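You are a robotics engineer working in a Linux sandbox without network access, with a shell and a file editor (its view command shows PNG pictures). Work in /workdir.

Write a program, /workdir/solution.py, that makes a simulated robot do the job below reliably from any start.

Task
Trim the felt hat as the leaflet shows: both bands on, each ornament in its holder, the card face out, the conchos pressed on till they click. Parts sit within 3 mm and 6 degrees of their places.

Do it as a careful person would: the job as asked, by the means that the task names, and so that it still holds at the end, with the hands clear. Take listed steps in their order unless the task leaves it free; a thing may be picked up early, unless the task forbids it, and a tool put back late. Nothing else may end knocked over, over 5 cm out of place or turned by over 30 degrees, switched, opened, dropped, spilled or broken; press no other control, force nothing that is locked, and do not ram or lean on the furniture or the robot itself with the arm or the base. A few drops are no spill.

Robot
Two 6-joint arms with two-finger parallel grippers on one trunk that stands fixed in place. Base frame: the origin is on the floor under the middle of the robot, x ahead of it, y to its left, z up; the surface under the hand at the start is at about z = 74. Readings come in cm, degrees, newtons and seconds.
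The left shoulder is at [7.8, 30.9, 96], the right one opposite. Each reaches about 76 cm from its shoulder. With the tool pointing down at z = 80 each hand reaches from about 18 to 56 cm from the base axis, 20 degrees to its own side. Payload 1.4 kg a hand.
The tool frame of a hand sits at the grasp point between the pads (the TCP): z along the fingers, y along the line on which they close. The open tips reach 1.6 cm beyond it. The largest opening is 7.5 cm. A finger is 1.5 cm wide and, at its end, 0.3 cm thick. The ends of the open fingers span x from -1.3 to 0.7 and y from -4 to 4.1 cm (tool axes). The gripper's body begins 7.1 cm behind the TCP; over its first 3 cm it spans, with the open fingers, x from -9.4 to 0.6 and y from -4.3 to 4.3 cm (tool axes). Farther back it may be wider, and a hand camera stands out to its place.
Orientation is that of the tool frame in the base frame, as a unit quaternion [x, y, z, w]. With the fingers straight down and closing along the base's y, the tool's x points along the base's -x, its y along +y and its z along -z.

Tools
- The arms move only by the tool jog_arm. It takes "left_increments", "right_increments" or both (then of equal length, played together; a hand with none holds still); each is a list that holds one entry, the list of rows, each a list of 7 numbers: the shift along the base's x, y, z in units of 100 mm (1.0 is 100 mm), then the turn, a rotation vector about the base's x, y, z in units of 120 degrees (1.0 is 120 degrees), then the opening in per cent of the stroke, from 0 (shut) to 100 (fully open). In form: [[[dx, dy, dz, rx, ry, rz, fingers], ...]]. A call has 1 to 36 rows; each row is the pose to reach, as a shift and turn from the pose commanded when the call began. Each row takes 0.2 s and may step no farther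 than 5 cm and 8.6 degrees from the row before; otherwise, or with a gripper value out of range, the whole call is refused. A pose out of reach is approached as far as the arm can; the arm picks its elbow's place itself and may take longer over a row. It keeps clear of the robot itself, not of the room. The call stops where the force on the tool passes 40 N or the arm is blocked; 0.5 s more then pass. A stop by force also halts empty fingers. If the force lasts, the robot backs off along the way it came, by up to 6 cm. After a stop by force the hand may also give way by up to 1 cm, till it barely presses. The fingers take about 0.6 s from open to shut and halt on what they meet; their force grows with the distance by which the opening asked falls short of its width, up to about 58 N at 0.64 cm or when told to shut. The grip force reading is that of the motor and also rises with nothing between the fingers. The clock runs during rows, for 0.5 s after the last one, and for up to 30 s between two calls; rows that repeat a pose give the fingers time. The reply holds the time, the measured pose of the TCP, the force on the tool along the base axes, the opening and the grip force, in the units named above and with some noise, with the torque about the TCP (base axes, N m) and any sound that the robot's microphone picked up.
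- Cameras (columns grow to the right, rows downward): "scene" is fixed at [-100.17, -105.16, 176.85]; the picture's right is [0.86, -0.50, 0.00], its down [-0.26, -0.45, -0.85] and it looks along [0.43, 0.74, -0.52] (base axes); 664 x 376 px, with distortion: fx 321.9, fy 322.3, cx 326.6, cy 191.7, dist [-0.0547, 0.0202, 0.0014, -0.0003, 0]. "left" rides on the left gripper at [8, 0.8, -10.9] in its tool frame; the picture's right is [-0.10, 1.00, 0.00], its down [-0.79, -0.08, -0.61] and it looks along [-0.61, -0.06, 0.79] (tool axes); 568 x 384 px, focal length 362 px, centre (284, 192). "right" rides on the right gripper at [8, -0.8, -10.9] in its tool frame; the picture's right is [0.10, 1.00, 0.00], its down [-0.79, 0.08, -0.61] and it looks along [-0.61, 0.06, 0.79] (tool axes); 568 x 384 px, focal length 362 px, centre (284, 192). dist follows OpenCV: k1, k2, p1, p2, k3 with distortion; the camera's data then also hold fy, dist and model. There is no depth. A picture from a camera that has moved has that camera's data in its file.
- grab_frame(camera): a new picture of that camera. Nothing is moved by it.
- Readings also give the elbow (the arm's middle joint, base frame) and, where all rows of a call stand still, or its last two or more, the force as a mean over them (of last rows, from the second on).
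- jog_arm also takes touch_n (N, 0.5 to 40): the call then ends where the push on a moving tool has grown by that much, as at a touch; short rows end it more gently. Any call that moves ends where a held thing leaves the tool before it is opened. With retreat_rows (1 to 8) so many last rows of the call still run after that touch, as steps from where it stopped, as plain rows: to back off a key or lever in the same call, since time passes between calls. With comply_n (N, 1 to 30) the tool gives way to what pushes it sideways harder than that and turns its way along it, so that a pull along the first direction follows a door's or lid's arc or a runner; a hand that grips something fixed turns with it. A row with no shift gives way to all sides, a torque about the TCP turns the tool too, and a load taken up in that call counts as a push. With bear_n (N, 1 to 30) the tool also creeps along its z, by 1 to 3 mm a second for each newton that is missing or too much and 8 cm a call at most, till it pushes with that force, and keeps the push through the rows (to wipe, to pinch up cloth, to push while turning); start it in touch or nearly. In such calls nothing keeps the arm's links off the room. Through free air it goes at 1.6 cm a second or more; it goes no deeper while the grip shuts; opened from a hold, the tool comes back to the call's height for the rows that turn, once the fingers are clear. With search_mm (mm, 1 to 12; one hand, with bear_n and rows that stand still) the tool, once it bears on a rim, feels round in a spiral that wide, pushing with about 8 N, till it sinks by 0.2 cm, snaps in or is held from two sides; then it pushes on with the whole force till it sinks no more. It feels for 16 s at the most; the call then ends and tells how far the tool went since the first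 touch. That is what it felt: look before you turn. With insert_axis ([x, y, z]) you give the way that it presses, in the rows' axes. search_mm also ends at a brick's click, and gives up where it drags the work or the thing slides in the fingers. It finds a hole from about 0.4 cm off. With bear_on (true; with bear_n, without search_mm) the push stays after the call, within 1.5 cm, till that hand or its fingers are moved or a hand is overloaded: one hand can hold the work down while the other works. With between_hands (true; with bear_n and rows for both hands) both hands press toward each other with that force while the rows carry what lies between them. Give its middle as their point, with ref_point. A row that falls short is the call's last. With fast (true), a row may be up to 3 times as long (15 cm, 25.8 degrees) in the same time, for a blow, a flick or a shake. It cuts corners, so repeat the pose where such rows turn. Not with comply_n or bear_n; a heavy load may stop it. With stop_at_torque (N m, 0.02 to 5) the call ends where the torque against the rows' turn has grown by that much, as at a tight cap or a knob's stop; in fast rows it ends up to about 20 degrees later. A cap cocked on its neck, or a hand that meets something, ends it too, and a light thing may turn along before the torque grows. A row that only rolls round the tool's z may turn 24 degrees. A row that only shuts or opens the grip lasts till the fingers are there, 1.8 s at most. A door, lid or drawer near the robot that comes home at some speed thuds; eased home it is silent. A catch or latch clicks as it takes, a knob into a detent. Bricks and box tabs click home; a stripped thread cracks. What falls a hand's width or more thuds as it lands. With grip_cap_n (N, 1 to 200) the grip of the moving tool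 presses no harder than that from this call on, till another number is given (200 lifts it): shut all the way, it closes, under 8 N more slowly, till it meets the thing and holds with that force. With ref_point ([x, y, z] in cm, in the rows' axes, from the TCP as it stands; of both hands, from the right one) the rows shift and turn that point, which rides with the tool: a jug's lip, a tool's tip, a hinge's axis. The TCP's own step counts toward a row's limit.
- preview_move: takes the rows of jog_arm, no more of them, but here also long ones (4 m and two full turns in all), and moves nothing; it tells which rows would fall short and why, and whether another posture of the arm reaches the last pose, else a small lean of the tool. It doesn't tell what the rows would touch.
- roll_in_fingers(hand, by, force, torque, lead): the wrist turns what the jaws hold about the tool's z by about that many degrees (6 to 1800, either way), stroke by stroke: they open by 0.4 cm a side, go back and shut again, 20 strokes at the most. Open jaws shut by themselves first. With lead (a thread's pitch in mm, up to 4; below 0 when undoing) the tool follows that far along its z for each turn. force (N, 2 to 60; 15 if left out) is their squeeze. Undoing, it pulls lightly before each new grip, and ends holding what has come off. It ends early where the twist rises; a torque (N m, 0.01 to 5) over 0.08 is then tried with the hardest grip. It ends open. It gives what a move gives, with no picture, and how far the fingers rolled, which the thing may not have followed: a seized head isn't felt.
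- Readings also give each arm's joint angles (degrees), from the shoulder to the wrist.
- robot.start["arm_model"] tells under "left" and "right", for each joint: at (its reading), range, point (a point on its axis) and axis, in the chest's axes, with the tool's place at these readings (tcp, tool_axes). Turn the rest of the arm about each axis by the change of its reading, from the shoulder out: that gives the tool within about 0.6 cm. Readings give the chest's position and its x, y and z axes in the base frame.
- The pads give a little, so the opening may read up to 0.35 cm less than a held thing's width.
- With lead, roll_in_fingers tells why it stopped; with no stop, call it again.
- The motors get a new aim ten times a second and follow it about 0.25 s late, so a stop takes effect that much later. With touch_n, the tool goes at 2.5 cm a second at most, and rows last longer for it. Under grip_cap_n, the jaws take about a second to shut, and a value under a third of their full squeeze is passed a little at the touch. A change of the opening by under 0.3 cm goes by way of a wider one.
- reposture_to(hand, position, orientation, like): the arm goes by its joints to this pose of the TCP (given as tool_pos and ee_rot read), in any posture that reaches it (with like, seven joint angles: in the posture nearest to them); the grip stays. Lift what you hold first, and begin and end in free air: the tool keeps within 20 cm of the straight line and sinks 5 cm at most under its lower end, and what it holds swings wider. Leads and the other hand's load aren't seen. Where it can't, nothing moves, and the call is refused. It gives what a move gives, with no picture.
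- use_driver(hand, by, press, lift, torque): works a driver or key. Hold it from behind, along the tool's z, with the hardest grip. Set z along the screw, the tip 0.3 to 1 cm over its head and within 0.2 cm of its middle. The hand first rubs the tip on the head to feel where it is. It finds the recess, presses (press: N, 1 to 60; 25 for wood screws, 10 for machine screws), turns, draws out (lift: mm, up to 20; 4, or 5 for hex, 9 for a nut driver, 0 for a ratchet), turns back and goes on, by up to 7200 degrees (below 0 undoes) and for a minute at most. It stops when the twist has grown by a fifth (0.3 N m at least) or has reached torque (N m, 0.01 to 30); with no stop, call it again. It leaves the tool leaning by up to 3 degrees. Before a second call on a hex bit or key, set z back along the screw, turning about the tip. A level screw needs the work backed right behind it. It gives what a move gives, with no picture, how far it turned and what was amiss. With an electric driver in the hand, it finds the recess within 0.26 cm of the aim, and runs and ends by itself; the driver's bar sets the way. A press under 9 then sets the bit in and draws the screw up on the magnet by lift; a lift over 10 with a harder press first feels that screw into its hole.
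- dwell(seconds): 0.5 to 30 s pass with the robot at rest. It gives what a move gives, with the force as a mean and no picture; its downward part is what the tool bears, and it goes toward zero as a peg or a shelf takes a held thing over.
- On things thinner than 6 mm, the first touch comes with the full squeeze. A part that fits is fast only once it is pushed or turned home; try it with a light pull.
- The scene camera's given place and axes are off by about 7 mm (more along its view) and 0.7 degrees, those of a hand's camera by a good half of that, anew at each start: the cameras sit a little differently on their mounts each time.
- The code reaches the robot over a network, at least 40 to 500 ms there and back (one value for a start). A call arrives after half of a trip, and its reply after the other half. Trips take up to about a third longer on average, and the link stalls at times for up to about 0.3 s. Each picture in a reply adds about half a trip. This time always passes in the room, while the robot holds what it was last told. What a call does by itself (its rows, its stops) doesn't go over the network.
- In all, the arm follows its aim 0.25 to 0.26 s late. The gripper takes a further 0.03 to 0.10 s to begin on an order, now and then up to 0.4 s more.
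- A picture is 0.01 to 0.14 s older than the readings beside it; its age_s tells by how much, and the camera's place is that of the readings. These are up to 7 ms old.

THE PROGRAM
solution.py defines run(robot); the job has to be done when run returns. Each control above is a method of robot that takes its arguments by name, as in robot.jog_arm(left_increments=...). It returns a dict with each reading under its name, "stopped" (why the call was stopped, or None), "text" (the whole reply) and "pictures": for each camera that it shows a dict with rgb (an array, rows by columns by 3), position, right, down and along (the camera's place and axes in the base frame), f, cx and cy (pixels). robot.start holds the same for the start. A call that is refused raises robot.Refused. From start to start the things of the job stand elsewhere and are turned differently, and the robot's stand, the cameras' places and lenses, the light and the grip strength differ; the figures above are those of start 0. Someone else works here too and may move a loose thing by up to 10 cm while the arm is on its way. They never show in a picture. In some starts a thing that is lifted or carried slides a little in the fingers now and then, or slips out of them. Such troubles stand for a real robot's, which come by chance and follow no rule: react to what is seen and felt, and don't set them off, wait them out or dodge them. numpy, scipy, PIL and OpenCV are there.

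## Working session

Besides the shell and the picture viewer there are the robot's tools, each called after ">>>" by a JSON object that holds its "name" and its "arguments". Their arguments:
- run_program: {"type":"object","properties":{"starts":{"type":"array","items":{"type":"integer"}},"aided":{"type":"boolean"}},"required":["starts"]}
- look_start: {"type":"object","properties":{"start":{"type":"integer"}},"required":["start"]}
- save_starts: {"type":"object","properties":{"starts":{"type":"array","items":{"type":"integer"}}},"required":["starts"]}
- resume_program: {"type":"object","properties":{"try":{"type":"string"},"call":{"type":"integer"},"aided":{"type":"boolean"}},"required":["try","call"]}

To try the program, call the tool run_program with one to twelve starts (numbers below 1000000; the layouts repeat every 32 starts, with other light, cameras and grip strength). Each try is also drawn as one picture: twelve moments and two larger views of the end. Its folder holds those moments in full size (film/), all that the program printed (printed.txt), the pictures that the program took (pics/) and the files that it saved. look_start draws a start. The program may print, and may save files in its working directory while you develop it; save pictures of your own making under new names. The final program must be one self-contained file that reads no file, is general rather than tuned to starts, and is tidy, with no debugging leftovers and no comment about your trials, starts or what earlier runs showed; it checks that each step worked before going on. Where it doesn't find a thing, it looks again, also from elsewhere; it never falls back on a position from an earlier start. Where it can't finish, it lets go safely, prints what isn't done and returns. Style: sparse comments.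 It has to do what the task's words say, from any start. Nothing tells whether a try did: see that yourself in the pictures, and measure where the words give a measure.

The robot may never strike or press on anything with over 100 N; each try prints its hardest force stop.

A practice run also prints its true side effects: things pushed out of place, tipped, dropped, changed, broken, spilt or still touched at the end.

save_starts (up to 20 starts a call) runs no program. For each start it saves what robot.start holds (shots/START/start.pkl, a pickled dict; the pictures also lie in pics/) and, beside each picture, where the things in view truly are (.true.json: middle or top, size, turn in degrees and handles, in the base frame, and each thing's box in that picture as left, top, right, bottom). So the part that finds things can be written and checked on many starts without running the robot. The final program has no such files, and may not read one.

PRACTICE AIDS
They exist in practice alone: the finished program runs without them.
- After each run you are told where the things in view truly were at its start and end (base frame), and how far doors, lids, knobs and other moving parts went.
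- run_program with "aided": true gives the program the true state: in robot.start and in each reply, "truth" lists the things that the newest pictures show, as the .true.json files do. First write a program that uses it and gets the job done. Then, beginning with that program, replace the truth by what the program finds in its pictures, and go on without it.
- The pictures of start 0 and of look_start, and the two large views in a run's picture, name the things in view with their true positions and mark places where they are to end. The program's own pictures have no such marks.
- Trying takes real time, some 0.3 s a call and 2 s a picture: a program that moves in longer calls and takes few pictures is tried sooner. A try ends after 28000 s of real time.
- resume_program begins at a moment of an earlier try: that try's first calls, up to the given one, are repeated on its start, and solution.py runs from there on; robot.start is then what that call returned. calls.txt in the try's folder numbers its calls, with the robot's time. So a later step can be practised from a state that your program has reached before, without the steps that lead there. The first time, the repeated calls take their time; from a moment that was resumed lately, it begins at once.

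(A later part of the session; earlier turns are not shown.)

```bash
cd /workdir; cat dev/src/30_vision.py dev/src/35_scene.py dev/src/37_tip.py
```

```text
# ---------------------------------------------------------------- vision

class Picture:
    def __init__(self, hand, data, q, opening):
        self.hand, self.q, self.opening = hand, q, opening
        self.focal, self.centre = data['f'], np.array([data['cx'], data['cy']]) - 0.5
        self.rgb = cv2.GaussianBlur(np.asarray(data['rgb'], np.float32), (0, 0), 0.6)
        self.backdrop = cv2.medianBlur(np.ascontiguousarray(data['rgb'], np.uint8), 21)
        self.size = np.array(self.rgb.shape[1::-1])
        self.slopes, self.free = {}, None

    def project(self, Q):
        return Q[..., :2] / np.maximum(Q[..., 2:], 1) * self.focal + self.centre

    def look_up(self, image, u):
        u = np.clip(np.rint(u).astype(int), 0, self.size - 1)
        return image[u[..., 1], u[..., 0]]

    def turquoise_spots(self):
        """Centres and radii of the round turquoise patches."""
        red, green, blue = np.moveaxis(np.log(self.rgb + 10), 2, 0)
        mask = ((green + blue) / 2 - red > 0.3) & (blue - green < 0.25) & (green - blue < 0.5)
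        _, _, stats, centres = cv2.connectedComponentsWithStats(mask[:330].astype(np.uint8))
        return [(centre, np.sqrt(area / np.pi)) for (_, _, w, h, area), centre in zip(stats[1:], centres[1:])
                if area > max(12, 0.5 * w * h) and max(w, h) < 2.2 * min(w, h)]

    def response(self, edges, u, normal, blur):
        """How well the blurred picture's slopes at the pixels u agree with these edges."""
        if blur not in self.slopes:
            smooth = cv2.GaussianBlur(np.log(self.rgb + 10), (0, 0), blur)
            self.slopes[blur] = np.stack([cv2.Sobel(smooth, -1, 1, 0), cv2.Sobel(smooth, -1, 0, 1)], 2) * blur / 3.2
        side = np.where(np.isnan(edges[:, 6:7]), -6, 6)
        ground = self.look_up(self.backdrop, (u[:1] if u.ndim > normal.ndim else u) + side * normal)
        slopes = self.look_up(self.slopes[blur], u)
        across = slopes[..., 0, :] * normal[..., :1] + slopes[..., 1, :] * normal[..., 1:]
        along = slopes[..., 0, :] * normal[..., 1:] - slopes[..., 1, :] * normal[..., :1]
        any_contrast = np.isnan(edges[:, 6:12]).all(1)
        expected = np.where(any_contrast[:, None], unit(across), contrast(edges, ground, ground))
        value = (across * expected).sum(-1) - 0.5 * np.abs((along * expected).sum(-1))
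        return np.where(any_contrast, 0.3 * np.tanh(value / 0.15), np.clip(value, -0.2, 0.4))

    def find_edges(self, edges, u, normal, reach, floor=0):
        """Offset along each normal to the nearest strong edge of the expected colours, and its strength."""
        steps = np.arange(-reach - 2, reach + 3.0)
        at = (u + steps[:, None, None] * normal).astype(np.float32)
        profile = cv2.remap(self.rgb, at[..., 0], at[..., 1], cv2.INTER_LINEAR, borderMode=cv2.BORDER_REPLICATE)
        profile = np.maximum(profile, floor * profile.max(0))
        level = cv2.blur(profile, (1, 7))[2:-2] + 10
        rise, expected = profile[2:] - profile[:-2], contrast(edges, profile[:-4], profile[4:])
        before, here, after = ((rise[k:len(rise) - 2 + k] / level * expected).sum(2) for k in range(3))
        strength = here * (here >= before) * (here >= after) * likeness(edges, profile[:-4], profile[4:])
        best = (strength * np.exp(-0.5 * (steps[2:-2, None] / (0.7 * reach)) ** 2)).argmax(0)
        a, b, c, strength = (x[best, np.arange(len(u))] for x in (before, here, after, strength))
        return steps[2:-2][best] + np.clip(0.5 * (a - c) / np.minimum(a - 2 * b + c, -1e-6), -0.5, 0.5), strength


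def hue(rgb):
    logs = np.log(rgb + 10.0)
    return logs - logs.mean(-1, keepdims=True)


def contrast(edges, left, right):
    """The direction in which the log colour changes over each edge; the picture's colours stand in for the ground."""
    left, right = (np.where(np.isnan(own), seen, own) for own, seen in ((edges[:, 6:9], left), (edges[:, 9:12], right)))
    change = np.log((right + 10.0) / (left + 10.0))
    return unit(change - 0.5 * np.isnan(edges[:, 6:12]).any(1, keepdims=True) * change.mean(-1, keepdims=True))


def likeness(edges, left, right):
    """For outlines against the ground: whether the inner side is nearer to the thing's hue than the outer one."""
    flipped = np.isnan(edges[:, 6:7])
    own = hue(np.where(flipped, edges[:, 9:12], edges[:, 6:9]))
    inner, outer = (np.linalg.norm(hue(np.where(flipped, b, a)) - own, axis=-1) for a, b in ((left, right), (right, left)))
    return np.where(np.isnan(edges[:, 6]) != np.isnan(edges[:, 9]), np.exp(-(inner / (0.45 + 0.6 * outer)) ** 4), 1)


def sight(edges, eye, picture):
    """For a camera at the pose eye in a model's frame: its edge points' pixels, normals and Jacobians."""
    P, T = edges[:, :3], edges[:, 3:6]
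    P = P + edges[:, 18:19] * unit(np.cross(P - eye[:3, 3], T))
    Q = carry(inv(eye), P)
    depth = np.maximum(Q[:, 2:], 1)
    G = np.stack([eye[:3, k] - Q[:, k:k + 1] / depth * eye[:3, 2] for k in (0, 1)], 1) * (picture.focal / depth)[:, None]
    tangent = unit((G * T[:, None]).sum(2))
    J = np.concatenate([G, np.radians(np.cross(P[:, None], G))], 2)
    return picture.project(Q), np.c_[-tangent[:, 1], tangent[:, 0]], J


def faces(edges, ray):
    return np.all([((normal * ray).sum(-1) > 0.12) | ~normal.any(1) for normal in (edges[:, 12:15], edges[:, 15:18])], 0)


MOUNT = {'left': shift(8.0, 0.79, -10.87) @ turn('z', 95.58) @ turn('x', -37.74),
         'right': shift(8.02, -0.78, -10.96) @ turn('z', 84.44) @ turn('x', -37.77)}
PLAY = np.array([0.15, 0.18, 0.15, 0.25, 0.35, 0.25])
FINGER_TIP = np.array([(0.8, 0.16, 1.2), (0.8, -0.1, 1.2), (-0.4, -0.15, 1), (-3.5, 0, -2.5), (0.8, 0.62, -1.5)])
FINGER_ROOT = np.array([(0.8, 0.62, -1.5), (0.8, 0, -1.5), (-3.5, 0, -2.5), (-8, 0.3, -7), (0.8, 2.6, -6.3)])
LYING = (1.0, 1.0, 0.02, 0.05, 0.05, 5)


class Scene:
    """What is known of the arms and the things. A pose is kept in the frame of the hand or thing that bears it."""

    def __init__(self):
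        self.value, self.slot, self.cov = {}, {}, np.zeros((0, 0))
        self.bearer, self.joints = {}, {}
        for hand in HANDS:
            self.assume((hand, 'offset'), np.zeros(6), (1.1, 1.4, 1.4, 1.8, 1.8, 2))
            self.assume((hand, 'play'), np.zeros(6), PLAY)
            self.assume((hand, 'mount'), MOUNT[hand], (0.22, 0.25, 0.45, 0.25, 0.25, 0.25))

    def copy(self):
        other = Scene.__new__(Scene)
        other.__dict__ = {key: value.copy() for key, value in self.__dict__.items()}
        return other

    def adopt(self, other):
        self.__dict__ = other.__dict__

    def assume(self, key, value, spread, pivot=(0, 0, 0)):
        if key not in self.slot:
            self.slot[key] = slice(len(self.cov), len(self.cov) + 6)
            self.cov = np.pad(self.cov, (0, 6))
        self.value[key] = value
        self.cov[self.slot[key]] = self.cov[:, self.slot[key]] = 0
        self.doubt(key, spread, pivot)

    def doubt(self, key, spread, pivot=(0, 0, 0)):
        root = np.eye(6)
        root[:3, 3:] = np.radians(np.cross(pivot, np.eye(3))).T
        self.cov[self.slot[key], self.slot[key]] += (root * np.square(spread)) @ root.T

    def put(self, name, pose, spread=LYING, bearer=None, pivot=(0, 0, 0)):
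        self.assume(name, pose, spread, pivot)
        self.bearer[name] = bearer

    def hand_over(self, name, bearer, spread):
        """Give a thing to another bearer without losing what is known of its place."""
        keys = self.chain(name) + self.chain(bearer)
        pose = inv(self[bearer]) @ self[name]
        A = self.sensitivity(keys, lambda: inv(self[name]) @ self[bearer])
        slot = self.slot[name]
        self.cov[slot] = A @ self.cov
        self.cov[:, slot] = self.cov @ A.T
        self.value[name], self.bearer[name] = pose, bearer
        self.doubt(name, spread)

    def forget(self, name):
        self.bearer.pop(name, None)

    def __contains__(self, name):
        return name in self.bearer

    def __getitem__(self, name):
        if name in HANDS:
            return forward(name, self.joints[name] + self.error(name))
        return self[self.bearer[name]] @ self.value[name] if name else np.eye(4)

    def chain(self, name):
        if name in HANDS:
            return [(name, 'offset'), (name, 'play')]
        return [name] + self.chain(self.bearer[name]) if name in self else []

    def error(self, hand):
        return self.value[hand, 'offset'] + self.value[hand, 'play']

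    def camera(self, hand):
        return self[hand] @ self.value[hand, 'mount']

    def advance(self, hand, q):
        """The part of the joints' error that depends on posture fades as the arm moves."""
        keep = np.exp(-np.abs(q - self.joints.get(hand, q)).max() / 25 - 0.03)
        play = self.slot[hand, 'play']
        self.joints[hand] = q
        self.value[hand, 'play'] = keep * self.value[hand, 'play']
        self.cov[play] *= keep
        self.cov[:, play] *= keep
        self.doubt((hand, 'play'), PLAY * np.sqrt(1 - keep ** 2))

    def step(self, key, d):
        value = self.value[key]
        self.value[key] = value @ screw(d) if value.ndim == 2 else value + d

    def distance(self, P, skip=(), within=4, held=False):
        """Signed distance to the room and the things, with or without those in the hands; true only up to within."""
        d = np.minimum(P[..., 2] - TABLE, robot_solid(P))
        for name, bearer in self.bearer.items():
            if (held or bearer not in HANDS) and name not in skip:
                kind, Q = KINDS[name], carry(inv(self[name]), P)
                near = ((Q - kind.middle) ** 2).sum(-1) < (kind.extent + within) ** 2
                if near.any():
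                    d[near] = np.minimum(d[near], kind.solid(Q[near]))
        return d

    def clear_line(self, eye, target, skip=(), margin=0.1):
        return self.distance(target + unit(eye - target) * np.geomspace(0.6, 14, 24)[:, None], skip).min() > margin

    def eye(self, name, hand):
        return self.value[hand, 'mount'] if name == 'fingers' else inv(self[name]) @ self.camera(hand)

    def sensitivity(self, keys, view):
        """How the state moves a thing, in its own frame, relative to the pose that view() gives in that frame."""
        before, A = view(), np.zeros((6, len(self.cov)))
        for key in set(keys):
            value = self.value[key]
            for k in range(6):
                self.step(key, np.eye(6)[k] * 1e-4)
                T = before @ inv(view())
                A[:, self.slot[key].start + k] = 1e4 * np.r_[T[:3, 3], np.degrees([T[2, 1], T[0, 2], T[1, 0]])]
                self.value[key] = value
        return A

    def seen_motion(self, name, hand):
        return self.sensitivity(self.chain(name) + self.chain(hand) + [(hand, 'mount')], lambda: self.eye(name, hand))

    def free_pixels(self, picture):
        if picture.free is None:
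            mask = np.ones(picture.size[::-1], np.uint8)
            mask[300:] = mask[:2] = mask[:, :2] = mask[:, -2:] = 0
            for side, part in itertools.product((1, -1), (FINGER_TIP, FINGER_ROOT)):
                Q = carry(inv(self.value[picture.hand, 'mount']), (part + (0, picture.opening / 2, 0)) * (1, side, 1))
                cv2.fillConvexPoly(mask, cv2.convexHull(picture.project(Q).astype(np.int32)), 0)
            picture.free = cv2.erode(mask, np.ones((7, 7), np.uint8)) > 0
        return picture.free

    def in_view(self, name, picture, eye):
        if name == 'fingers':
            return finger_edges(picture.opening)
        edges = KINDS[name].edges
        ray = unit(eye[:3, 3] - edges[:, :3])
        seen = picture.look_up(self.free_pixels(picture), picture.project(carry(inv(eye), edges[:, :3])))
        seen &= faces(edges, ray) & (np.abs((ray * edges[:, 3:6]).sum(1)) < 0.985)
        edges, ray = edges[seen], ray[seen]
        P = edges[:, :3] + edges[:, 18:19] * unit(np.cross(edges[:, 3:6], ray))
        P = P[:, None] + ray[:, None] * np.geomspace(0.35, 16, 22)[:, None]
        others = self.distance(carry(self.camera(picture.hand) @ inv(eye), P), [name], 0, True)
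        return edges[np.minimum(others, KINDS[name].solid(P)).min(1, initial=1) > -0.08]

    def track(self, name, picture):
        """Fit a thing to a picture. Returns how many of its edge points were found, and how many should show."""
        hand = picture.hand
        self.advance(hand, picture.q)
        start = self.eye(name, hand)
        edges = self.in_view(name, picture, start)
        if len(edges) < 8:
            return 0, 0
        A = self.seen_motion(name, hand)
        S = A @ self.cov @ A.T + 1e-8 * np.eye(6)
        u, normal, J = sight(edges, start, picture)
        blur = np.sqrt(np.einsum('mij,jk,mik->m', J, S, J).mean())
        move, reach = np.zeros(6), (6, 4, 3) if name == 'hat' else (3, 2, 2)
        if blur > 2:
            draws = np.random.default_rng(0).standard_normal((1200, 6))
            root, best, some = np.linalg.cholesky(S), np.zeros(6), slice(0, None, len(edges) // 90 + 1)
            for scale, smooth in ((1.2, 3), (0.4, 2), (0.15, 1.2)):
                z = np.r_[[best], best + draws * scale]
                score = picture.response(edges[some], u[some] + np.einsum('mij,kj->kmi', J[some], z @ root.T), normal[some], smooth).sum(1)
                best = z[(score - 0.1 * (z * z).sum(1)).argmax()]
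            move, reach = root @ best, (6, 4, *reach[-3 + (name == 'hat'):])
            edges = self.in_view(name, picture, inv(screw(move)) @ start)
            if len(edges) < 8:
                return 0, 0
        prior, trust, slop = np.linalg.inv(S), edges[:, 19] / (1 + edges[:, 19].sum() / 60), edges[:, 19] ** -0.5
        for pixels in reach:
            u, normal, J = sight(edges, inv(screw(move)) @ start, picture)
            miss, strength = picture.find_edges(edges, u, normal, pixels, 0.65 * (name == 'hat'))
            J = (J * normal[..., None]).sum(1)
            d = np.zeros(6)
            for _ in range(3):
                weight = trust * (strength > 0.08) / (1 + ((miss - J @ d) / np.maximum(pixels / 4, 0.7 * slop)) ** 2)
                information = J.T @ (J * weight[:, None])
                d = np.linalg.solve(information + prior, J.T @ (weight * miss) - prior @ move)
            move = gap(screw(move) @ screw(d), np.eye(4))
        found = int(((strength > 0.08) & (np.abs(miss - J @ d) < 0.9 * slop)).sum())
        if found >= max(12 if blur > 2 else 6, 0.45 * len(edges)) and move @ prior @ move < 30:
            self.absorb(name, hand, inv(screw(move)) @ start, information)
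            return found, len(edges)
        return 0, len(edges)

    def absorb(self, name, hand, eye, information):
        for _ in range(2):
            A = self.seen_motion(name, hand)
            gain = self.cov @ A.T
            S = A @ gain + 1e-8 * np.eye(6)
            d = gain @ np.linalg.solve(S, gap(self.eye(name, hand) @ inv(eye), np.eye(4)))
            for key, slot in self.slot.items():
                self.step(key, d[slot])
        self.cov = self.cov - gain @ np.linalg.solve(np.eye(6) + information @ S, information) @ gain.T
        self.cov = (self.cov + self.cov.T) / 2

    def watch(self, picture):
        """Fit every thing that a picture shows and no hand holds. If one does not fit, another is tried first."""
        self.advance(picture.hand, picture.q)
        worth = {name: self.in_view(name, picture, self.eye(name, picture.hand))[:, 19].sum()
                 for name, bearer in self.bearer.items() if bearer not in HANDS}
        names, trials = sorted(filter(worth.get, worth), key=lambda name: -worth[name]), []
        for k in range(max(1, min(3, len(names)))):
            trial = self.copy()
            counts = {name: trial.track(name, picture) for name in names[k:k + 1] + names[:k] + names[k + 1:]}
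            counts.update({name: trial.track(name, picture) for name, (found, expected) in counts.items() if expected and not found})
            trials.append((sum(found for found, _ in counts.values()), counts, trial))
            if all(found or expected < 12 for found, expected in counts.values()):
                break
        _, counts, trial = max(trials, key=lambda trial: trial[0])
        self.adopt(trial)
        return {name: counts.get(name, (0, 0)) for name in self.bearer}

    def stud_marks(self, picture):
        """For each turn of the hat by whole degrees: how clearly a picture shows spots at all three studs."""
        self.advance(picture.hand, picture.q)
        eye, P = self.eye('hat', picture.hand), np.stack([*np.meshgrid(*[np.arange(-160, 161) / 10] * 2), np.full((321, 321), 0.55)], 2)
        u = picture.project(carry(inv(eye), P))
        plan = picture.look_up(picture.rgb, u).astype(np.uint8)
        odd = np.linalg.norm(np.log((plan + 20.0) / (cv2.medianBlur(plan, 23) + 20.0)), axis=2)
        odd[~picture.look_up(self.free_pixels(picture), u)] = 0
        spots = cv2.dilate(cv2.GaussianBlur(odd, (0, 0), 3.5) - 1.5 * cv2.GaussianBlur(odd, (0, 0), 9), np.ones((7, 7)))
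        studs = np.array([carry(turn('z', yaw), np.c_[STUDS, [0.55] * 3]) for yaw in range(360)])
        x, y = np.moveaxis(np.rint(10 * studs[..., :2] + 160).astype(int), 2, 0)
        hidden = hat_solid(studs[:, :, None] + unit(eye[:3, 3] - studs)[:, :, None] * np.arange(2, 16)[:, None]).min(2) < 0
        return cv2.blur(np.where(hidden, 0, spots[y, x]).min(1)[:, None], (1, 3)).ravel()

    def guesses(self, name, picture, centre, radius, yaws):
        """The poses on a grid that fit a picture best."""
        self.advance(picture.hand, picture.q)
        camera, free = self.camera(picture.hand), self.free_pixels(picture)
        edges = KINDS[name].edges
        edges = edges[np.random.default_rng(0).permutation(len(edges))[:90]]
        steps = np.arange(-radius, radius + 0.1, 0.9)
        places = np.array([(x, y, 0) for x in steps for y in steps]) + centre
        scores = []
        for yaw in yaws:
            R = turn('z', yaw)
            P = carry(R, edges[:, :3]) + places[:, None]
            T, ray = carry(R, edges[:, 3:6]), unit(camera[:3, 3] - P)
            Q = carry(inv(camera), P + edges[:, 18:19] * unit(np.cross(T, ray)))
            u = picture.project(Q)
            tangent = unit(picture.project(Q + 0.01 * T @ camera[:3, :3]) - u)
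            seen = picture.look_up(free, u) & faces(edges, ray @ R[:3, :3])
            scores.append((picture.response(edges, u, tangent[..., ::-1] * (-1, 1), 3) * seen).sum(1))
        scores, best = np.array(scores), []
        for _ in range(4):
            k, m = np.unravel_index(scores.argmax(), scores.shape)
            best.append((scores[k, m], flat(*places[m], yaws[k])))
            scores[np.ix_(np.abs(wrap(np.array(yaws) - yaws[k])) < 20, np.linalg.norm(places - places[m], axis=1) < 3)] = -9
        return best

    def locate(self, name, pictures, centre, radius, yaws, spread=LYING):
        """Search the pictures for a thing that lies at the height of centre."""
        guesses = [(score, pose, k) for k, picture in enumerate(pictures)
                   for score, pose in self.guesses(name, picture, centre, radius, yaws)]
        best, most = None, KINDS[name].enough
        for _, pose, k in sorted(guesses, key=lambda guess: -guess[0])[:8]:
            trial = self.copy()
            trial.put(name, pose, spread)
            counts = np.array([trial.track(name, picture) for picture in pictures[k:] + pictures[:k]])
            merit = 1.5 * counts[:, 0].sum() - 0.5 * counts[:, 1].sum()
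            if merit > most:
                best, most = trial, merit
        if best:
            self.adopt(best)
        return best is not None



class Tip:
    """Where the end of a held stem shows in the hand's pictures: a belief over a grid of pixels laid along the stem."""

    GRID = np.stack(np.mgrid[-26:40.1:0.5, -16:16.1:0.5], 2)

    def __init__(self, scene, name, picture, *held):
        self.scene, self.name, self.held = scene, name, held
        scene.put(name, *held)
        eye, kind = scene.eye(name, picture.hand), KINDS[name]
        edges = scene.in_view(name, picture, eye)
        top = edges[edges[:, 18] == STEM, 2].max(initial=1)
        Q = carry(inv(eye), np.outer((0, top, kind.neck), UP))
        end, last, neck = picture.project(Q)
        way = unit(neck - end)
        self.half, self.length = STEM * picture.focal / Q[0, 2], max(np.linalg.norm(last - end), 6)
        self.pixels = (end + self.GRID @ (way, (way[1], -way[0]))).astype(np.float32)
        J = self.jacobian(picture)[1] @ scene.seen_motion(name, picture.hand)
        distance = ((self.pixels - end) @ np.linalg.inv(J @ scene.cov @ J.T + 2 * np.eye(2)) * (self.pixels - end)).sum(2)
        self.static, self.belief, self.pixel = 0, np.exp(-distance / 2), end
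        self.slipped = np.exp(-distance / 18) * (self.GRID[..., 0] < max(self.length - 6, 4))
        self.update(picture)
        elsewhere = np.linalg.norm(self.pixels - self.pixel, axis=2) > 5
        self.static = elsewhere * np.maximum(cv2.dilate(self.score(picture), np.ones((5, 5))) - 0.5, 0)

    def jacobian(self, picture):
        u, _, J = sight(edge((0, 0, 0), UP, 'ground', 'ground'), self.scene.eye(self.name, picture.hand), picture)
        return u[0], J[0]

    def score(self, picture):
        """How much each pixel looks like the round end of two parallel edges."""
        patch = np.log(cv2.remap(picture.rgb, self.pixels, None, cv2.INTER_CUBIC, borderMode=cv2.BORDER_REPLICATE).clip(0) + 25)
        along, across = np.gradient(patch, 0.5, axis=(0, 1))
        half = self.half

        def at(M, s, t):
            return cv2.warpAffine(M, np.array([[1.0, 0, -2 * t], [0, 1, -2 * s]]), M.shape[::-1], borderMode=cv2.BORDER_REPLICATE)

        def ridge(angle):
            c, s = np.cos(angle), np.sin(angle)
            n, t = np.linalg.norm(c * across + s * along, axis=2), np.linalg.norm(c * along - s * across, axis=2)
            crest = np.minimum(n / (np.maximum(at(n, s, c), at(n, -s, -c)) + 1e-4), 1)
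            return np.tanh(n / 0.04) * (crest * n / (n + t + 0.01)) ** 2

        sides = (at(ridge(0), 0, half) + at(ridge(0), 0, -half)) / 2
        body = np.mean([at(sides, s, 0) for s in np.arange(half, min(self.length, 16))], 0)
        beyond = np.mean([at(sides, s, 0) for s in range(-4, 1)], 0)
        cap = np.mean([at(ridge(a), 1.15 * half * (1 - np.sin(a)), -half * np.cos(a) * (0.55 + 0.45 * abs(np.cos(a))))
                       for a in np.radians(range(30, 151, 20))], 0)
        step = np.tanh(np.linalg.norm(cv2.blur(along, (int(2 * half) | 1, 1)), axis=2) / 0.12)
        cut = np.max([at(step, s, 0) for s in np.arange(half + 1, max(min(self.length - 1.5, 12), half + 2))], 0)
        score = body - 0.6 * beyond + 1.2 * cap - 0.5 * cut
        if self.name in FEATHERS:
            vane = np.exp(-np.square(hue(np.exp(patch) - 25) - hue(np.array(COLOUR[self.name]))).sum(2) / 0.3)
            score += 0.5 * np.mean([at(vane, self.length + s, 0) - at(vane, self.length - s, 0) for s in range(2, 6)], 0)
        return score

    def update(self, picture):
        """Weigh a picture, and turn the held thing in the scene so that its stem ends at the likeliest pixel."""
        scene, hand = self.scene, picture.hand
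        if not scene.clear_line(scene.camera(hand)[:3, 3], scene[self.name][:3, 3], margin=-0.02):
            return
        belief = cv2.GaussianBlur(self.belief, (0, 0), 1)
        self.belief = (belief / belief.sum() + 0.01 * self.slipped / self.slipped.sum()) * np.exp(8 * (self.score(picture) - self.static))
        self.pixel = self.pixels.reshape(-1, 2)[self.belief.argmax()]
        scene.put(self.name, *self.held)
        (u, J), A = self.jacobian(picture), scene.seen_motion(self.name, hand)
        gain = A @ scene.cov @ A.T @ J.T
        move = gain @ np.linalg.solve(J @ gain + 0.1 * np.eye(2), self.pixel - u)
        scene.value[self.name] = scene.value[self.name] @ screw(move)
```

```bash
cd /workdir; cat dev/src/40_motion.py dev/src/80_run.py dev/harness.py dev/full.py
```

```text
# ---------------------------------------------------------------- motion

STROKE = 7.5
JITTER = np.array([0.13, 0.18, 0.18, 0.14, 0.12, 0.15])
GIVE = np.array([0.7, 0.7, 0.7, 1.2, 4.5, 4.5])
FINGER = np.array([(0.5, 0.15, 1.22, 0.2), (-0.4, 0.15, 1.2, 0.2), (0.5, 0.2, 0.4, 0.25), (-1.1, 0.2, 0.4, 0.25),
                   (0.5, 0.3, -0.8, 0.3), (-0.7, 0.3, -0.8, 0.3), (-1.9, 0.3, -0.8, 0.3),
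                   (0.3, 0.55, -2.5, 0.5), (-1.6, 0.5, -2.5, 0.5), (-3.4, 0.45, -2.5, 0.45),
                   (0, 1.1, -4.4, 0.8), (-2.8, 1, -4.4, 0.8), (-5.6, 0.9, -4.3, 0.7),
                   (-0.3, 1.5, -6, 1.1), (-4.4, 1.5, -6, 1.1), (-8.5, 1.5, -6, 1.1)])
PALM = np.array([(x, y, -8.6, 1.5) for x in (-8, -4.4, -0.9) for y in (-2.9, 0, 2.9)]
                + [(-4.4, 0, -12, 3.2), (-4.4, 0, -16.6, 3.5), (3.5, 0, -12.5, 2), (8.6, 0, -11.8, 2.7)])


class Failed(Exception):
    pass


class Lost(Failed):
    pass


class Moved(Failed):
    def __init__(self, name):
        super().__init__(f'the {name} is not where it was')
        self.name = name


class Dropped(Failed):
    def __init__(self, name):
        super().__init__(f'the {name} slipped out of the fingers')
        self.name = name


def friction(q):
    return np.array([0.35, 0.82 + 0.85 * np.sin(np.radians(q[1])), 0.76, 0.66, 0.58, 0.6])


class Arm:
    def __init__(self, robot, scene, hand):
        self.robot, self.scene, self.hand = robot, scene, hand
        self.heard, self.grip, self.origin = '', 0, None
        self.read(robot.start)
        self.sent, self.asked = self.reading, self.opening
        self.bias, self.trim, self.adrift = np.zeros(6), 0.8, False
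        self.picture = self.develop(robot.start)

    def read(self, reply):
        self.reply = reply
        self.heard += str(reply.get('heard', ''))
        self.reading = frame(Rotation.from_quat(reply[self.hand + '_ee_rot']).as_matrix(), reply[self.hand + '_tool_pos'])
        self.opening = reply[self.hand + '_grip_width']
        self.q = inverse(self.hand, self.reading)
        self.scene.advance(self.hand, self.q)

    def develop(self, reply):
        return Picture(self.hand, reply['pictures'][self.hand], self.q, self.opening)

    def look(self):
        """Take a picture and fit the things in it. Returns (found, expected) edge points by name."""
        reply = self.robot.grab_frame(camera=self.hand)
        self.heard += str(reply.get('heard', ''))
        self.picture = self.develop(reply)
        self.seen = self.scene.watch(self.picture)
        return self.seen

    @property
    def tool(self):
        self.scene.joints[self.hand] = self.q
        return self.scene[self.hand]

    @property
    def load(self):
        return next((name for name, holder in self.scene.bearer.items() if holder == self.hand), None)

    def joints_for(self, T):
        q = inverse(self.hand, T)
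        return None if q is None else q - self.scene.error(self.hand)

    def rows(self, poses):
        fingers = float(np.clip(100 * self.asked / STROKE, 0, 100))
        return {self.hand + '_increments': [[[*np.round(gap(T, self.sent) / (10, 10, 10, 120, 120, 120), 7).tolist(), fingers] for T in poses]]}

    def allows(self, T):
        """Whether the robot agrees that the tool gets there; it is asked only near its body."""
        q = self.joints_for(T)
        if q[2] < 125 and (T[0, 3] > 31 or T[2, 3] > 93):
            return True
        raised = np.array([q[0], 0, 100, 80, 0, q[5]])
        poses = [forward(self.hand, joints) for joints in ((self.q + raised) / 2, raised, q + (0, -1, 2.5, -1.5, 0, 0))]
        return "robot's body" not in self.robot.preview_move(**self.rows(poses))['text']

    def play(self, poses, opening=None, **options):
        """Command these poses, one a row. Returns why the robot stopped early, or None."""
        self.asked = self.asked if opening is None else opening
        steps = []
        for last, T in zip([self.sent, *poses], poses):
            d = gap(T, last)
            n = int(max(np.linalg.norm(d[:3]) / 4.5, np.linalg.norm(d[3:]) / 8)) + 1
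            steps += [moved(last, d * k / n) for k in range(1, n)] + [T]
        for k in range(0, len(steps), 36):
            self.read(self.robot.jog_arm(**self.rows(steps[k:k + 36]), **options))
            self.sent = steps[k:k + 36][-1]
            stop = self.reply['stopped'] or ('short' in self.reply['text'] and 'a row fell short')
            if stop:
                self.anchor()
            if self.load and self.asked == 0 and (self.opening < 0.5 * self.grip - 0.04 or 'left the' in str(stop)):
                name = self.load
                self.scene.hand_over(name, None, np.zeros(6))
                raise Dropped(name)
            if stop:
                return stop
        return None

    def anchor(self):
        """After a stop the arm's command is unknown, so it is sent to the pose in which it stands."""
        self.sent, self.trim, self.adrift = self.reading, 0.9, False
        position, orientation, joints = (self.reply[f'{self.hand}_{key}'] for key in ('tool_pos', 'ee_rot', 'joint angles'))
        try:
            self.read(self.robot.reposture_to(hand=self.hand, position=position, orientation=orientation, like=joints))
        except self.robot.Refused:
            self.adrift = True

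    def follow(self, path, pace=1.0, free=True, strain=0):
        """Run along a joint path. Each joint's command leads by its friction and by a bias that is learnt in free air."""
        poses, last = [], self.q
        for q in path:
            speed = max(np.linalg.norm(gap(forward(self.hand, q), forward(self.hand, last))[:3]) / 2.2, np.abs(q - last).max() / 6)
            n = int(speed / pace) + 1
            lead = self.bias + strain + friction(q) * np.clip((q - last) / 0.05, -1, 1)
            poses += [forward(self.hand, last + (q - last) * k / n + lead) for k in range(1, n + 1)]
            last = q
        stop = self.play(poses + poses[-1:] * min(2, len(poses) - 1))
        if free and not stop:
            self.bias = np.clip(self.bias + self.trim * np.clip(last - self.q, -1.2 * self.trim, 1.2 * self.trim), -2, 2)
            self.trim = max(0.25, 0.7 * self.trim)
        return stop

    def straight(self, start, goal):
        d = gap(goal, start)
        n = int(max(np.linalg.norm(d[:3]), np.linalg.norm(d[3:]) / 4)) + 1
        path = [self.joints_for(moved(start, d * k / n)) for k in range(1, n + 1)]
        return path if min(map(slack, path)) > 0.5 else None

    def slide(self, goal, pace=0.6, free=True):
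        path = self.straight(self.tool, goal)
        if path is None:
            raise Failed('a place is out of reach')
        return self.follow(path, pace, free)

    def withdraw(self, way, pace=0.4):
        """Move the tool along a vector, as far as the arm reaches."""
        for part in (1, 0.8, 0.6, 0.4, 0.2):
            path = self.straight(self.tool, shift(*part * np.array(way)) @ self.tool)
            if path:
                return self.follow(path, pace=pace)

    def set_fingers(self, opening, **options):
        return self.play([self.sent] * 2, opening, **options)

    def jacobian(self, point):
        """Shift and turn of a point of the tool for a degree of each joint."""
        at, q = shift(*point), self.q + self.scene.error(self.hand)
        return np.array([gap(forward(self.hand, q + 0.01 * e) @ at, forward(self.hand, q) @ at) / 0.01 for e in np.eye(6)]).T

    def drag(self, poses, push):
        """Bear down with the fingertips and lead them level through these poses.

        The soft joints are commanded beyond their places by what the force takes; its level part is learnt from the lag.
        """
        force = np.array([0.0, 0, -push])
        for k, T in enumerate([poses[0]] * 2 + poses[1:] + [poses[-1]] * 3):
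            if k == 2:
                force[:2] = 0.6 * push * unit((T - poses[0])[:2, 3])
            q = self.joints_for(shift(z=self.tool[2, 3] - T[2, 3] - 0.2) @ T)
            strain = GIVE * 0.573 * (force @ self.jacobian(1.3 * UP)[:3]) * (0.6 if k == 0 else 1)
            if slack(q) < 0 or self.follow([q], 0.35, False, strain):
                break
            lag = (T - self.tool)[:2, 3]
            trace('drag', lag, force, self.tool[2, 3] - T[2, 3], self.reply[self.hand + '_wrist_force'])
            if k > len(poses) - 1 and np.linalg.norm(lag) < 0.5:
                break
            force[:2] = np.clip(force[:2] + 1.8 * lag, -2 * push, 2 * push)
        self.follow([self.q], free=False)

    def nudge(self, goal, point=(0, 0, 0), free=True):
        """One small step that brings a point of the tool to its goal, by as few joints as will do: each adds jitter."""
        weight = np.array([1, 1, 0.6, 0.06, 0.06, 0.06])
        J, options = self.jacobian(point) * weight[:, None], []
        want = gap(goal @ shift(*point), self.tool @ shift(*point)) * weight
        for used in itertools.product((0, 1), repeat=6):
            part = J * used
            change = np.linalg.solve(part.T @ part + 3e-4 * np.eye(6), part.T @ want)
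            options.append((np.sum((J @ change - want) ** 2) + 0.7 * np.sum((part * JITTER) ** 2), change))
        return self.follow([self.q + min(options, key=lambda option: option[0])[1]], free=free)

    def settle(self, goal, point=(0, 0, 0), tolerance=0.1, tries=4):
        for _ in range(tries):
            left = gap(goal @ shift(*point), self.tool @ shift(*point))
            if np.linalg.norm(left * (1, 1, 0.5, 0.04, 0.04, 0.04)) < tolerance:
                break
            self.nudge(goal, point)

    def clearance(self, joints, opening, cargo=None, skip=(), tips=0):
        """The least distance between the arm, with what it carries, and the room, for each posture."""
        points = []
        for q, width in zip(joints, np.broadcast_to(opening, len(joints))):
            finger = FINGER + (0, width / 2, 0, 0) - np.outer(FINGER[:, 2] > 0, (0, 0, 0, tips))
            balls = np.vstack([finger, finger * (1, -1, 1, 1), PALM] + ([] if cargo is None else [cargo]))
            _, elbow, wrist, _, tool = links(self.hand, q + self.scene.error(self.hand))
            points.append(np.r_[carry(tool, balls[:, :3]), np.linspace(wrist[:3, 3], elbow[:3, 3], 6)])
        return (self.scene.distance(np.array(points), skip) - np.r_[balls[:, 3], [4] * 6]).min(1)

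    def cargo(self):
        if self.load:
            balls = KINDS[self.load].balls
            return np.c_[carry(self.scene.value[self.load], balls[:, :3]), balls[:, 3]]

    def waypoints(self, T, count, rng):
        """Postures above and behind a pose."""
        stops = []
        for k in range(count):
            inward = (BASE[self.hand] - T[:3, 3]) * (1, 1, 0) * rng.uniform(0, 0.4) * (k % 3 == 1)
            q = self.joints_for(shift(*inward + rng.normal(0, 2 * k / count, 3) + (0, 0, rng.uniform(1, 16))) @ T)
            if k % 3 == 2 or slack(q) < 3:
                lift = rng.uniform(3, 35)
                q = self.joints_for(T) + (0, -lift, lift * rng.uniform(0, 1.2), 0, 0, 0) + rng.normal(0, (4, 0, 0, 15, 8, 12))
            if slack(q) > 3 and q[2] < 130:
                stops.append(q)
        return stops

    def route(self, goal, opening):
        """A short joint path through free air, from a road map whose legs are tested as they are needed."""
        end = self.joints_for(goal)
        if slack(end) < 0.5:
            raise Failed('a place is out of reach')
        cargo, rng = self.cargo(), np.random.default_rng(0)
        room, ends = self.clearance([self.q, end], opening, cargo), np.array([self.tool[:3, 3], goal[:3, 3]])

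        def free(path):
            places = np.array([forward(self.hand, q + self.scene.error(self.hand))[:3, 3] for q in path])
            wanted = np.minimum(2.2, (room + 0.25 * np.linalg.norm(places[:, None] - ends, axis=2)).min(1) - 0.3)
            return self.clearance(path, opening, cargo) > wanted

        for count in (0, 18, 60):
            nodes = np.array([self.q, end, *self.waypoints(self.tool, count, rng), *self.waypoints(goal, count, rng)])
            nodes = nodes[np.r_[True, True, free(nodes)[2:]]]
            lengths = np.abs((nodes[:, None] - nodes) * (1, 1, 1, 0.6, 0.6, 0.3)).max(2) + 4
            tested = set()
            while len(tested) < 400 and (before := dijkstra(lengths, False, 1, True)[1])[0] >= 0:
                way = [0]
                while way[-1] != 1:
                    way.append(before[way[-1]])
                for a, b in sorted(set(map(tuple, np.sort([way[:-1], way[1:]], 0).T)) - tested):
                    tested.add((a, b))
                    if not free(np.linspace(nodes[a], nodes[b], int(lengths[a, b] / 1.5) + 1)[1:-1]).all():
                        lengths[a, b] = lengths[b, a] = 0
                        break
                else:
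                    return nodes[way[1:]]
        raise Failed('there is no free way')

    def travel(self, goal, opening=None):
        """Go to a pose through free air. Fingers that are to open wider do so on arrival."""
        if self.adrift:
            self.anchor()
        if opening is not None and opening < self.asked - 0.2:
            self.set_fingers(opening)
        corners = self.route(goal, self.opening)
        self.trim = max(self.trim, 0.5)
        stop = self.follow([q for q in corners for _ in range(2)][:-1], pace=0.7 if self.load else 1.0)
        if stop and np.abs(self.q - corners[-1]).max() > 3:
            raise Failed(f'the {self.hand} arm stopped on its way: {stop}')
        if opening is not None and opening > self.asked + 0.2:
            self.set_fingers(opening)

    def bearing(self, point):
        return np.degrees(np.arctan2(*(point - BASE[self.hand])[1::-1]))

    def gaze(self, target, distance, yaw, tilt):
        """The tool pose whose camera sees the target above the fingers, along yaw and tilted from the vertical."""
        T = aim((0, 0, 0), yaw, tilt - 26)
        return shift(*(target - distance * aim((0, 0, 0), yaw, tilt)[:3, 2] - (T @ MOUNT[self.hand])[:3, 3])) @ T

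    def view(self, target, yaws, tilt=35, distance=22, skip=(), floor=TABLE):
        """Look at a point from a free place, along one of the yaws (the first is best). Returns None if there is none."""
        options = []
        for (k, yaw), lean, more in itertools.product(enumerate(yaws), (0, -10, 10, -20, 20), (0, 4, 9, 16)):
            T = self.gaze(target, distance + more, yaw, tilt + lean)
            if slack(self.joints_for(T)) > 5 and T[2, 3] > floor:
                options.append((k + abs(lean) / 12 + more / 5, T))
        opening = self.opening if self.load else STROKE
        for _, T in sorted(options, key=lambda option: option[0]):
            if (self.clearance([self.joints_for(T)], opening, self.cargo())[0] > 2
                    and self.scene.clear_line((T @ MOUNT[self.hand])[:3, 3], target, skip) and self.allows(T)):
                try:
                    self.travel(T, None if self.load else STROKE)
                except Failed:
                    continue
                return self.look()

    # ------------------------------------------------------------ the steps in their order

    def back_off(self):
        """Raise both hands out of whatever they are in."""
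        for arm in self.arms.values():
            if arm.asked == 0 and not arm.load:
                arm.set_fingers(2)
            if arm.tool[2, 3] < 92:
                arm.withdraw(5 * UP)

    def put_back(self, arm):
        """Set the held thing down where it was taken from."""
        name = arm.load
        arm.travel(shift(z=4.2) @ arm.origin)
        arm.look()
        arm.slide(arm.origin, 0.3, False)
        arm.set_fingers(arm.grip + 1)
        self.scene.hand_over(name, None, LYING)
        arm.withdraw(6 * UP)

    def recover(self, failure):
        self.back_off()
        if isinstance(failure, (Moved, Dropped)):
            if failure.name in CONCHOS:
                self.scene.put(failure.name, shift(*self.scene[failure.name][:2, 3], TABLE))
            elif failure.name not in RACKS:
                self.find_again('hat' if failure.name in self.done else failure.name)

    def attempt(self, name, step, *arguments):
        """Try a step several times. If it does not work, leave the hands empty."""
        self.vouched, failure = set(), None
        for _ in range(5):
            try:
                if failure:
                    self.recover(failure)
                step(*arguments)
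                self.done.append(name)
                trace('DONE', name)
                return True
            except Failed as trouble:
                failure = self.troubles[name] = trouble
                trace('FAILED', name, failure)
                if isinstance(failure, Lost):
                    break
        self.back_off()
        if self.holder(name):
            self.put_back(self.holder(name))
        return False

    def trim(self):
        if (self.attempt('survey', self.survey) and self.attempt('hat', self.turn_hat)
                and all(self.attempt(name, self.fit_band, name) for name in ('leather band', 'bead band'))):
            for name in ORDER + CONCHOS:
                if name not in self.done:
                    self.attempt(name, self.fit_concho if name in CONCHOS else self.fit_ornament, name)
        for hand, arm in self.arms.items():
            arm.travel(REST[hand])


def run(robot):
    job = Job(robot)
    try:
        job.trim()
    except (Failed, robot.Refused) as failure:
        print(f'Stopped: {failure}')
    for name in ('leather band', 'bead band', *ORDER):
        if name not in job.done:
            print(f'Not done: {name}. {job.troubles.get(name, "")}')

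# ======== dev harness (not part of the final program)
import pickle, traceback, zlib, base64, time
np.set_printoptions(precision=2,suppress=True,linewidth=200)
TRUE={'hat':'western felt hat','leather band':'leather hat band','bead band':'turquoise bead hat band','feather board':'feather board','pick board':'hat pick board','leaflet':'hat trimming leaflet',
 'pheasant':'barred pheasant feather','teal':'teal feather','red':'red feather','flower':'dried button flower','star':'star hat pick','heart':'heart hat pick','daisy':'daisy hat pick','card':'small playing card'}
class Spy:
    def __init__(s,robot):
        s.r=robot; s.start=dict(robot.start); s.Refused=robot.Refused; s.log=[]; s.truth={}; s.n=0; s.scene=None; s.note(robot.start); s.t=0
    def note(s,r):
        for t in r.get('truth',[]): s.truth[t['name'] if 'concho' not in t['name'] else s.ckey(t)]=t
    def ckey(s,t):
        near=[k for k,u in s.truth.items() if isinstance(k,tuple) and np.linalg.norm(np.subtract(u['centre'],t['centre']))<1.5]
        if near: return near[0]
        return ('concho',len(s.truth)+s.n*100)
    def __getattr__(s,name):
        def call(**kw):
            r=getattr(s.r,name)(**kw); s.n+=1; s.note(r); s.t=r.get('time',s.t)
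            s.log.append(dict(n=s.n,name=name,kw=kw,r={k:v for k,v in r.items() if k!='pictures'}))
            if name!='preview_move' and (r.get('stopped') or 'sound' in r.get('text','') or 'short' in r.get('text','')): say('CALL',[l[:150] for l in r['text'].splitlines() if not l.startswith(('left_','right_','chest','time','truth'))])
            return r
        return call
SPY=[None]; SHOTS=[]; MARKS={}
TF=open('trace.txt','w')
def say(*a): print('[%d %ds]'%(SPY[0].n,SPY[0].t),*a,flush=True,file=TF)
_look=Arm.look
def look(self):
    out=_look(self); p=self.picture
    SHOTS.append(dict(n=SPY[0].n,hand=self.hand,q=p.q,opening=p.opening,scene=self.scene.copy().__dict__,counts=out,truth=SPY[0].log[-1]['r'].get('truth')))
    SHOTS[-1]['t']=SPY[0].t
    SHOTS[-1]['scene']['cov']=SHOTS[-1]['scene']['cov'].astype(np.float32)
    return out
Arm.look=look
def cnt(r,*names): return ' '.join('%s %d/%d'%(k[:7],*v) for k,v in (r or {}).items() if v[1] and (not names or k in names))
def tru(n):
    t=SPY[0].truth.get(TRUE.get(n,n)); return t and (t['centre'],t['yaw'],t['tilt'],t['foot_top_z'])
def truepose(n):
    t=SPY[0].truth[TRUE[n]]; T=flat(*t['centre'][:2],{'leather band':t['centre'][2]-1.4,'bead band':t['centre'][2]}.get(n,74),t['yaw'])
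    return T@shift(y=0.45) if n=='leather band' else T
def dev_main(robot,body):
    SPY[0]=Spy(robot)
    if not robot.start.get('pictures',{}).get('left') or not robot.start['pictures'].get('right'):
        SPY[0].start['pictures']={c:SPY[0].grab_frame(camera=c)['pictures'][c] for c in ('scene','left','right')}
    try: body(SPY[0])
    except Exception: print(traceback.format_exc()[-500:]); say(traceback.format_exc())
    finally: pickle.dump(dict(log=SPY[0].log,shots=SHOTS,marks=MARKS,truth0=robot.start.get('truth')),open('log.pkl','wb'))

def setup(robot):
    sc=Scene(); A={h:Arm(robot,sc,h) for h in HANDS}
    for h in HANDS: sc.track('fingers',A[h].picture)
    for n in ('feather board','pick board','hat','leather band','bead band'): sc.put(n,truepose(n),(.05,.05,.02,.03,.03,.4))
    for n in ('leather band','bead band'):
        if np.hypot(*(sc[n]-sc['hat'])[:2,3])<3: sc.put(n,SEATS[n][1]@turn('z',heading(sc[n])-heading(sc['hat'])),(.1,.1,.03,.1,.1,1),'hat')
    for n,(b,x) in RACKS.items(): sc.put(n,shift(x,11.78,.8),(.06,.06,.02,2.5,2.5,4),b)
    for h,b in (('left','feather board'),('right','pick board')):
        c=carry(sc[b],(0,-4,0))
        for dx,dy,z,yaw in ((-1,0,99,0),(0,4,96,-55),(0,-4,96,55)):
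            A[h].travel(aim((c[0]+dx,c[1]+dy,z),yaw),7.5); r=A[h].look(); sc.track('fingers',A[h].picture)
    if TRUE['leaflet'] in SPY[0].truth: sc.put('leaflet',truepose('leaflet'),(.1,.1,.02,.03,.03,.6))
    return sc,A
def where(n,ref='leather band'):
    t=SPY[0].truth[TRUE[n]]; return carry(inv(truepose(ref)),t['centre']),t['yaw']-SPY[0].truth[TRUE[ref]]['yaw'],t['tilt'],t['foot_top_z'][0]

def fmt(x,name=None):
    if isinstance(x,dict): return cnt(x,name,'leather band','hat','feather board','pick board')
    if isinstance(x,(float,np.floating)): return '%.2f'%x
    if isinstance(x,(tuple,list)): return '('+' '.join(fmt(y) for y in x)+')'
    return str(x)
def trace(tag,*a):
    name=a[0] if a and isinstance(a[0],str) else None
    try: extra=where(name) if name in RACKS and TRUE[name] in SPY[0].truth else (tru(name),) if name in TRUE and tru(name) else ()
    except Exception: extra=()
    say(tag,*[fmt(x,name) for x in a],*(['|'] if extra else []),*map(fmt,extra))
    if tag=='FAILED': print(SPY[0].n,int(SPY[0].t),tag,*a,flush=True)
def tc(point,ref=None):
    C=[t for k,t in SPY[0].truth.items() if isinstance(k,tuple)]
    if not C: return None
    t=min(C,key=lambda t:np.linalg.norm(np.array(t['centre'])-point)); c=np.array(t['centre'])
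    return (carry(inv(truepose(ref)),c) if ref and TRUE[ref] in SPY[0].truth else c),t['tilt']
def setup_job(robot):
    job=Job(robot); job.scene,job.arms=setup(robot); return job
def run(robot): dev_main(robot,lambda r: Job(r).trim())
```

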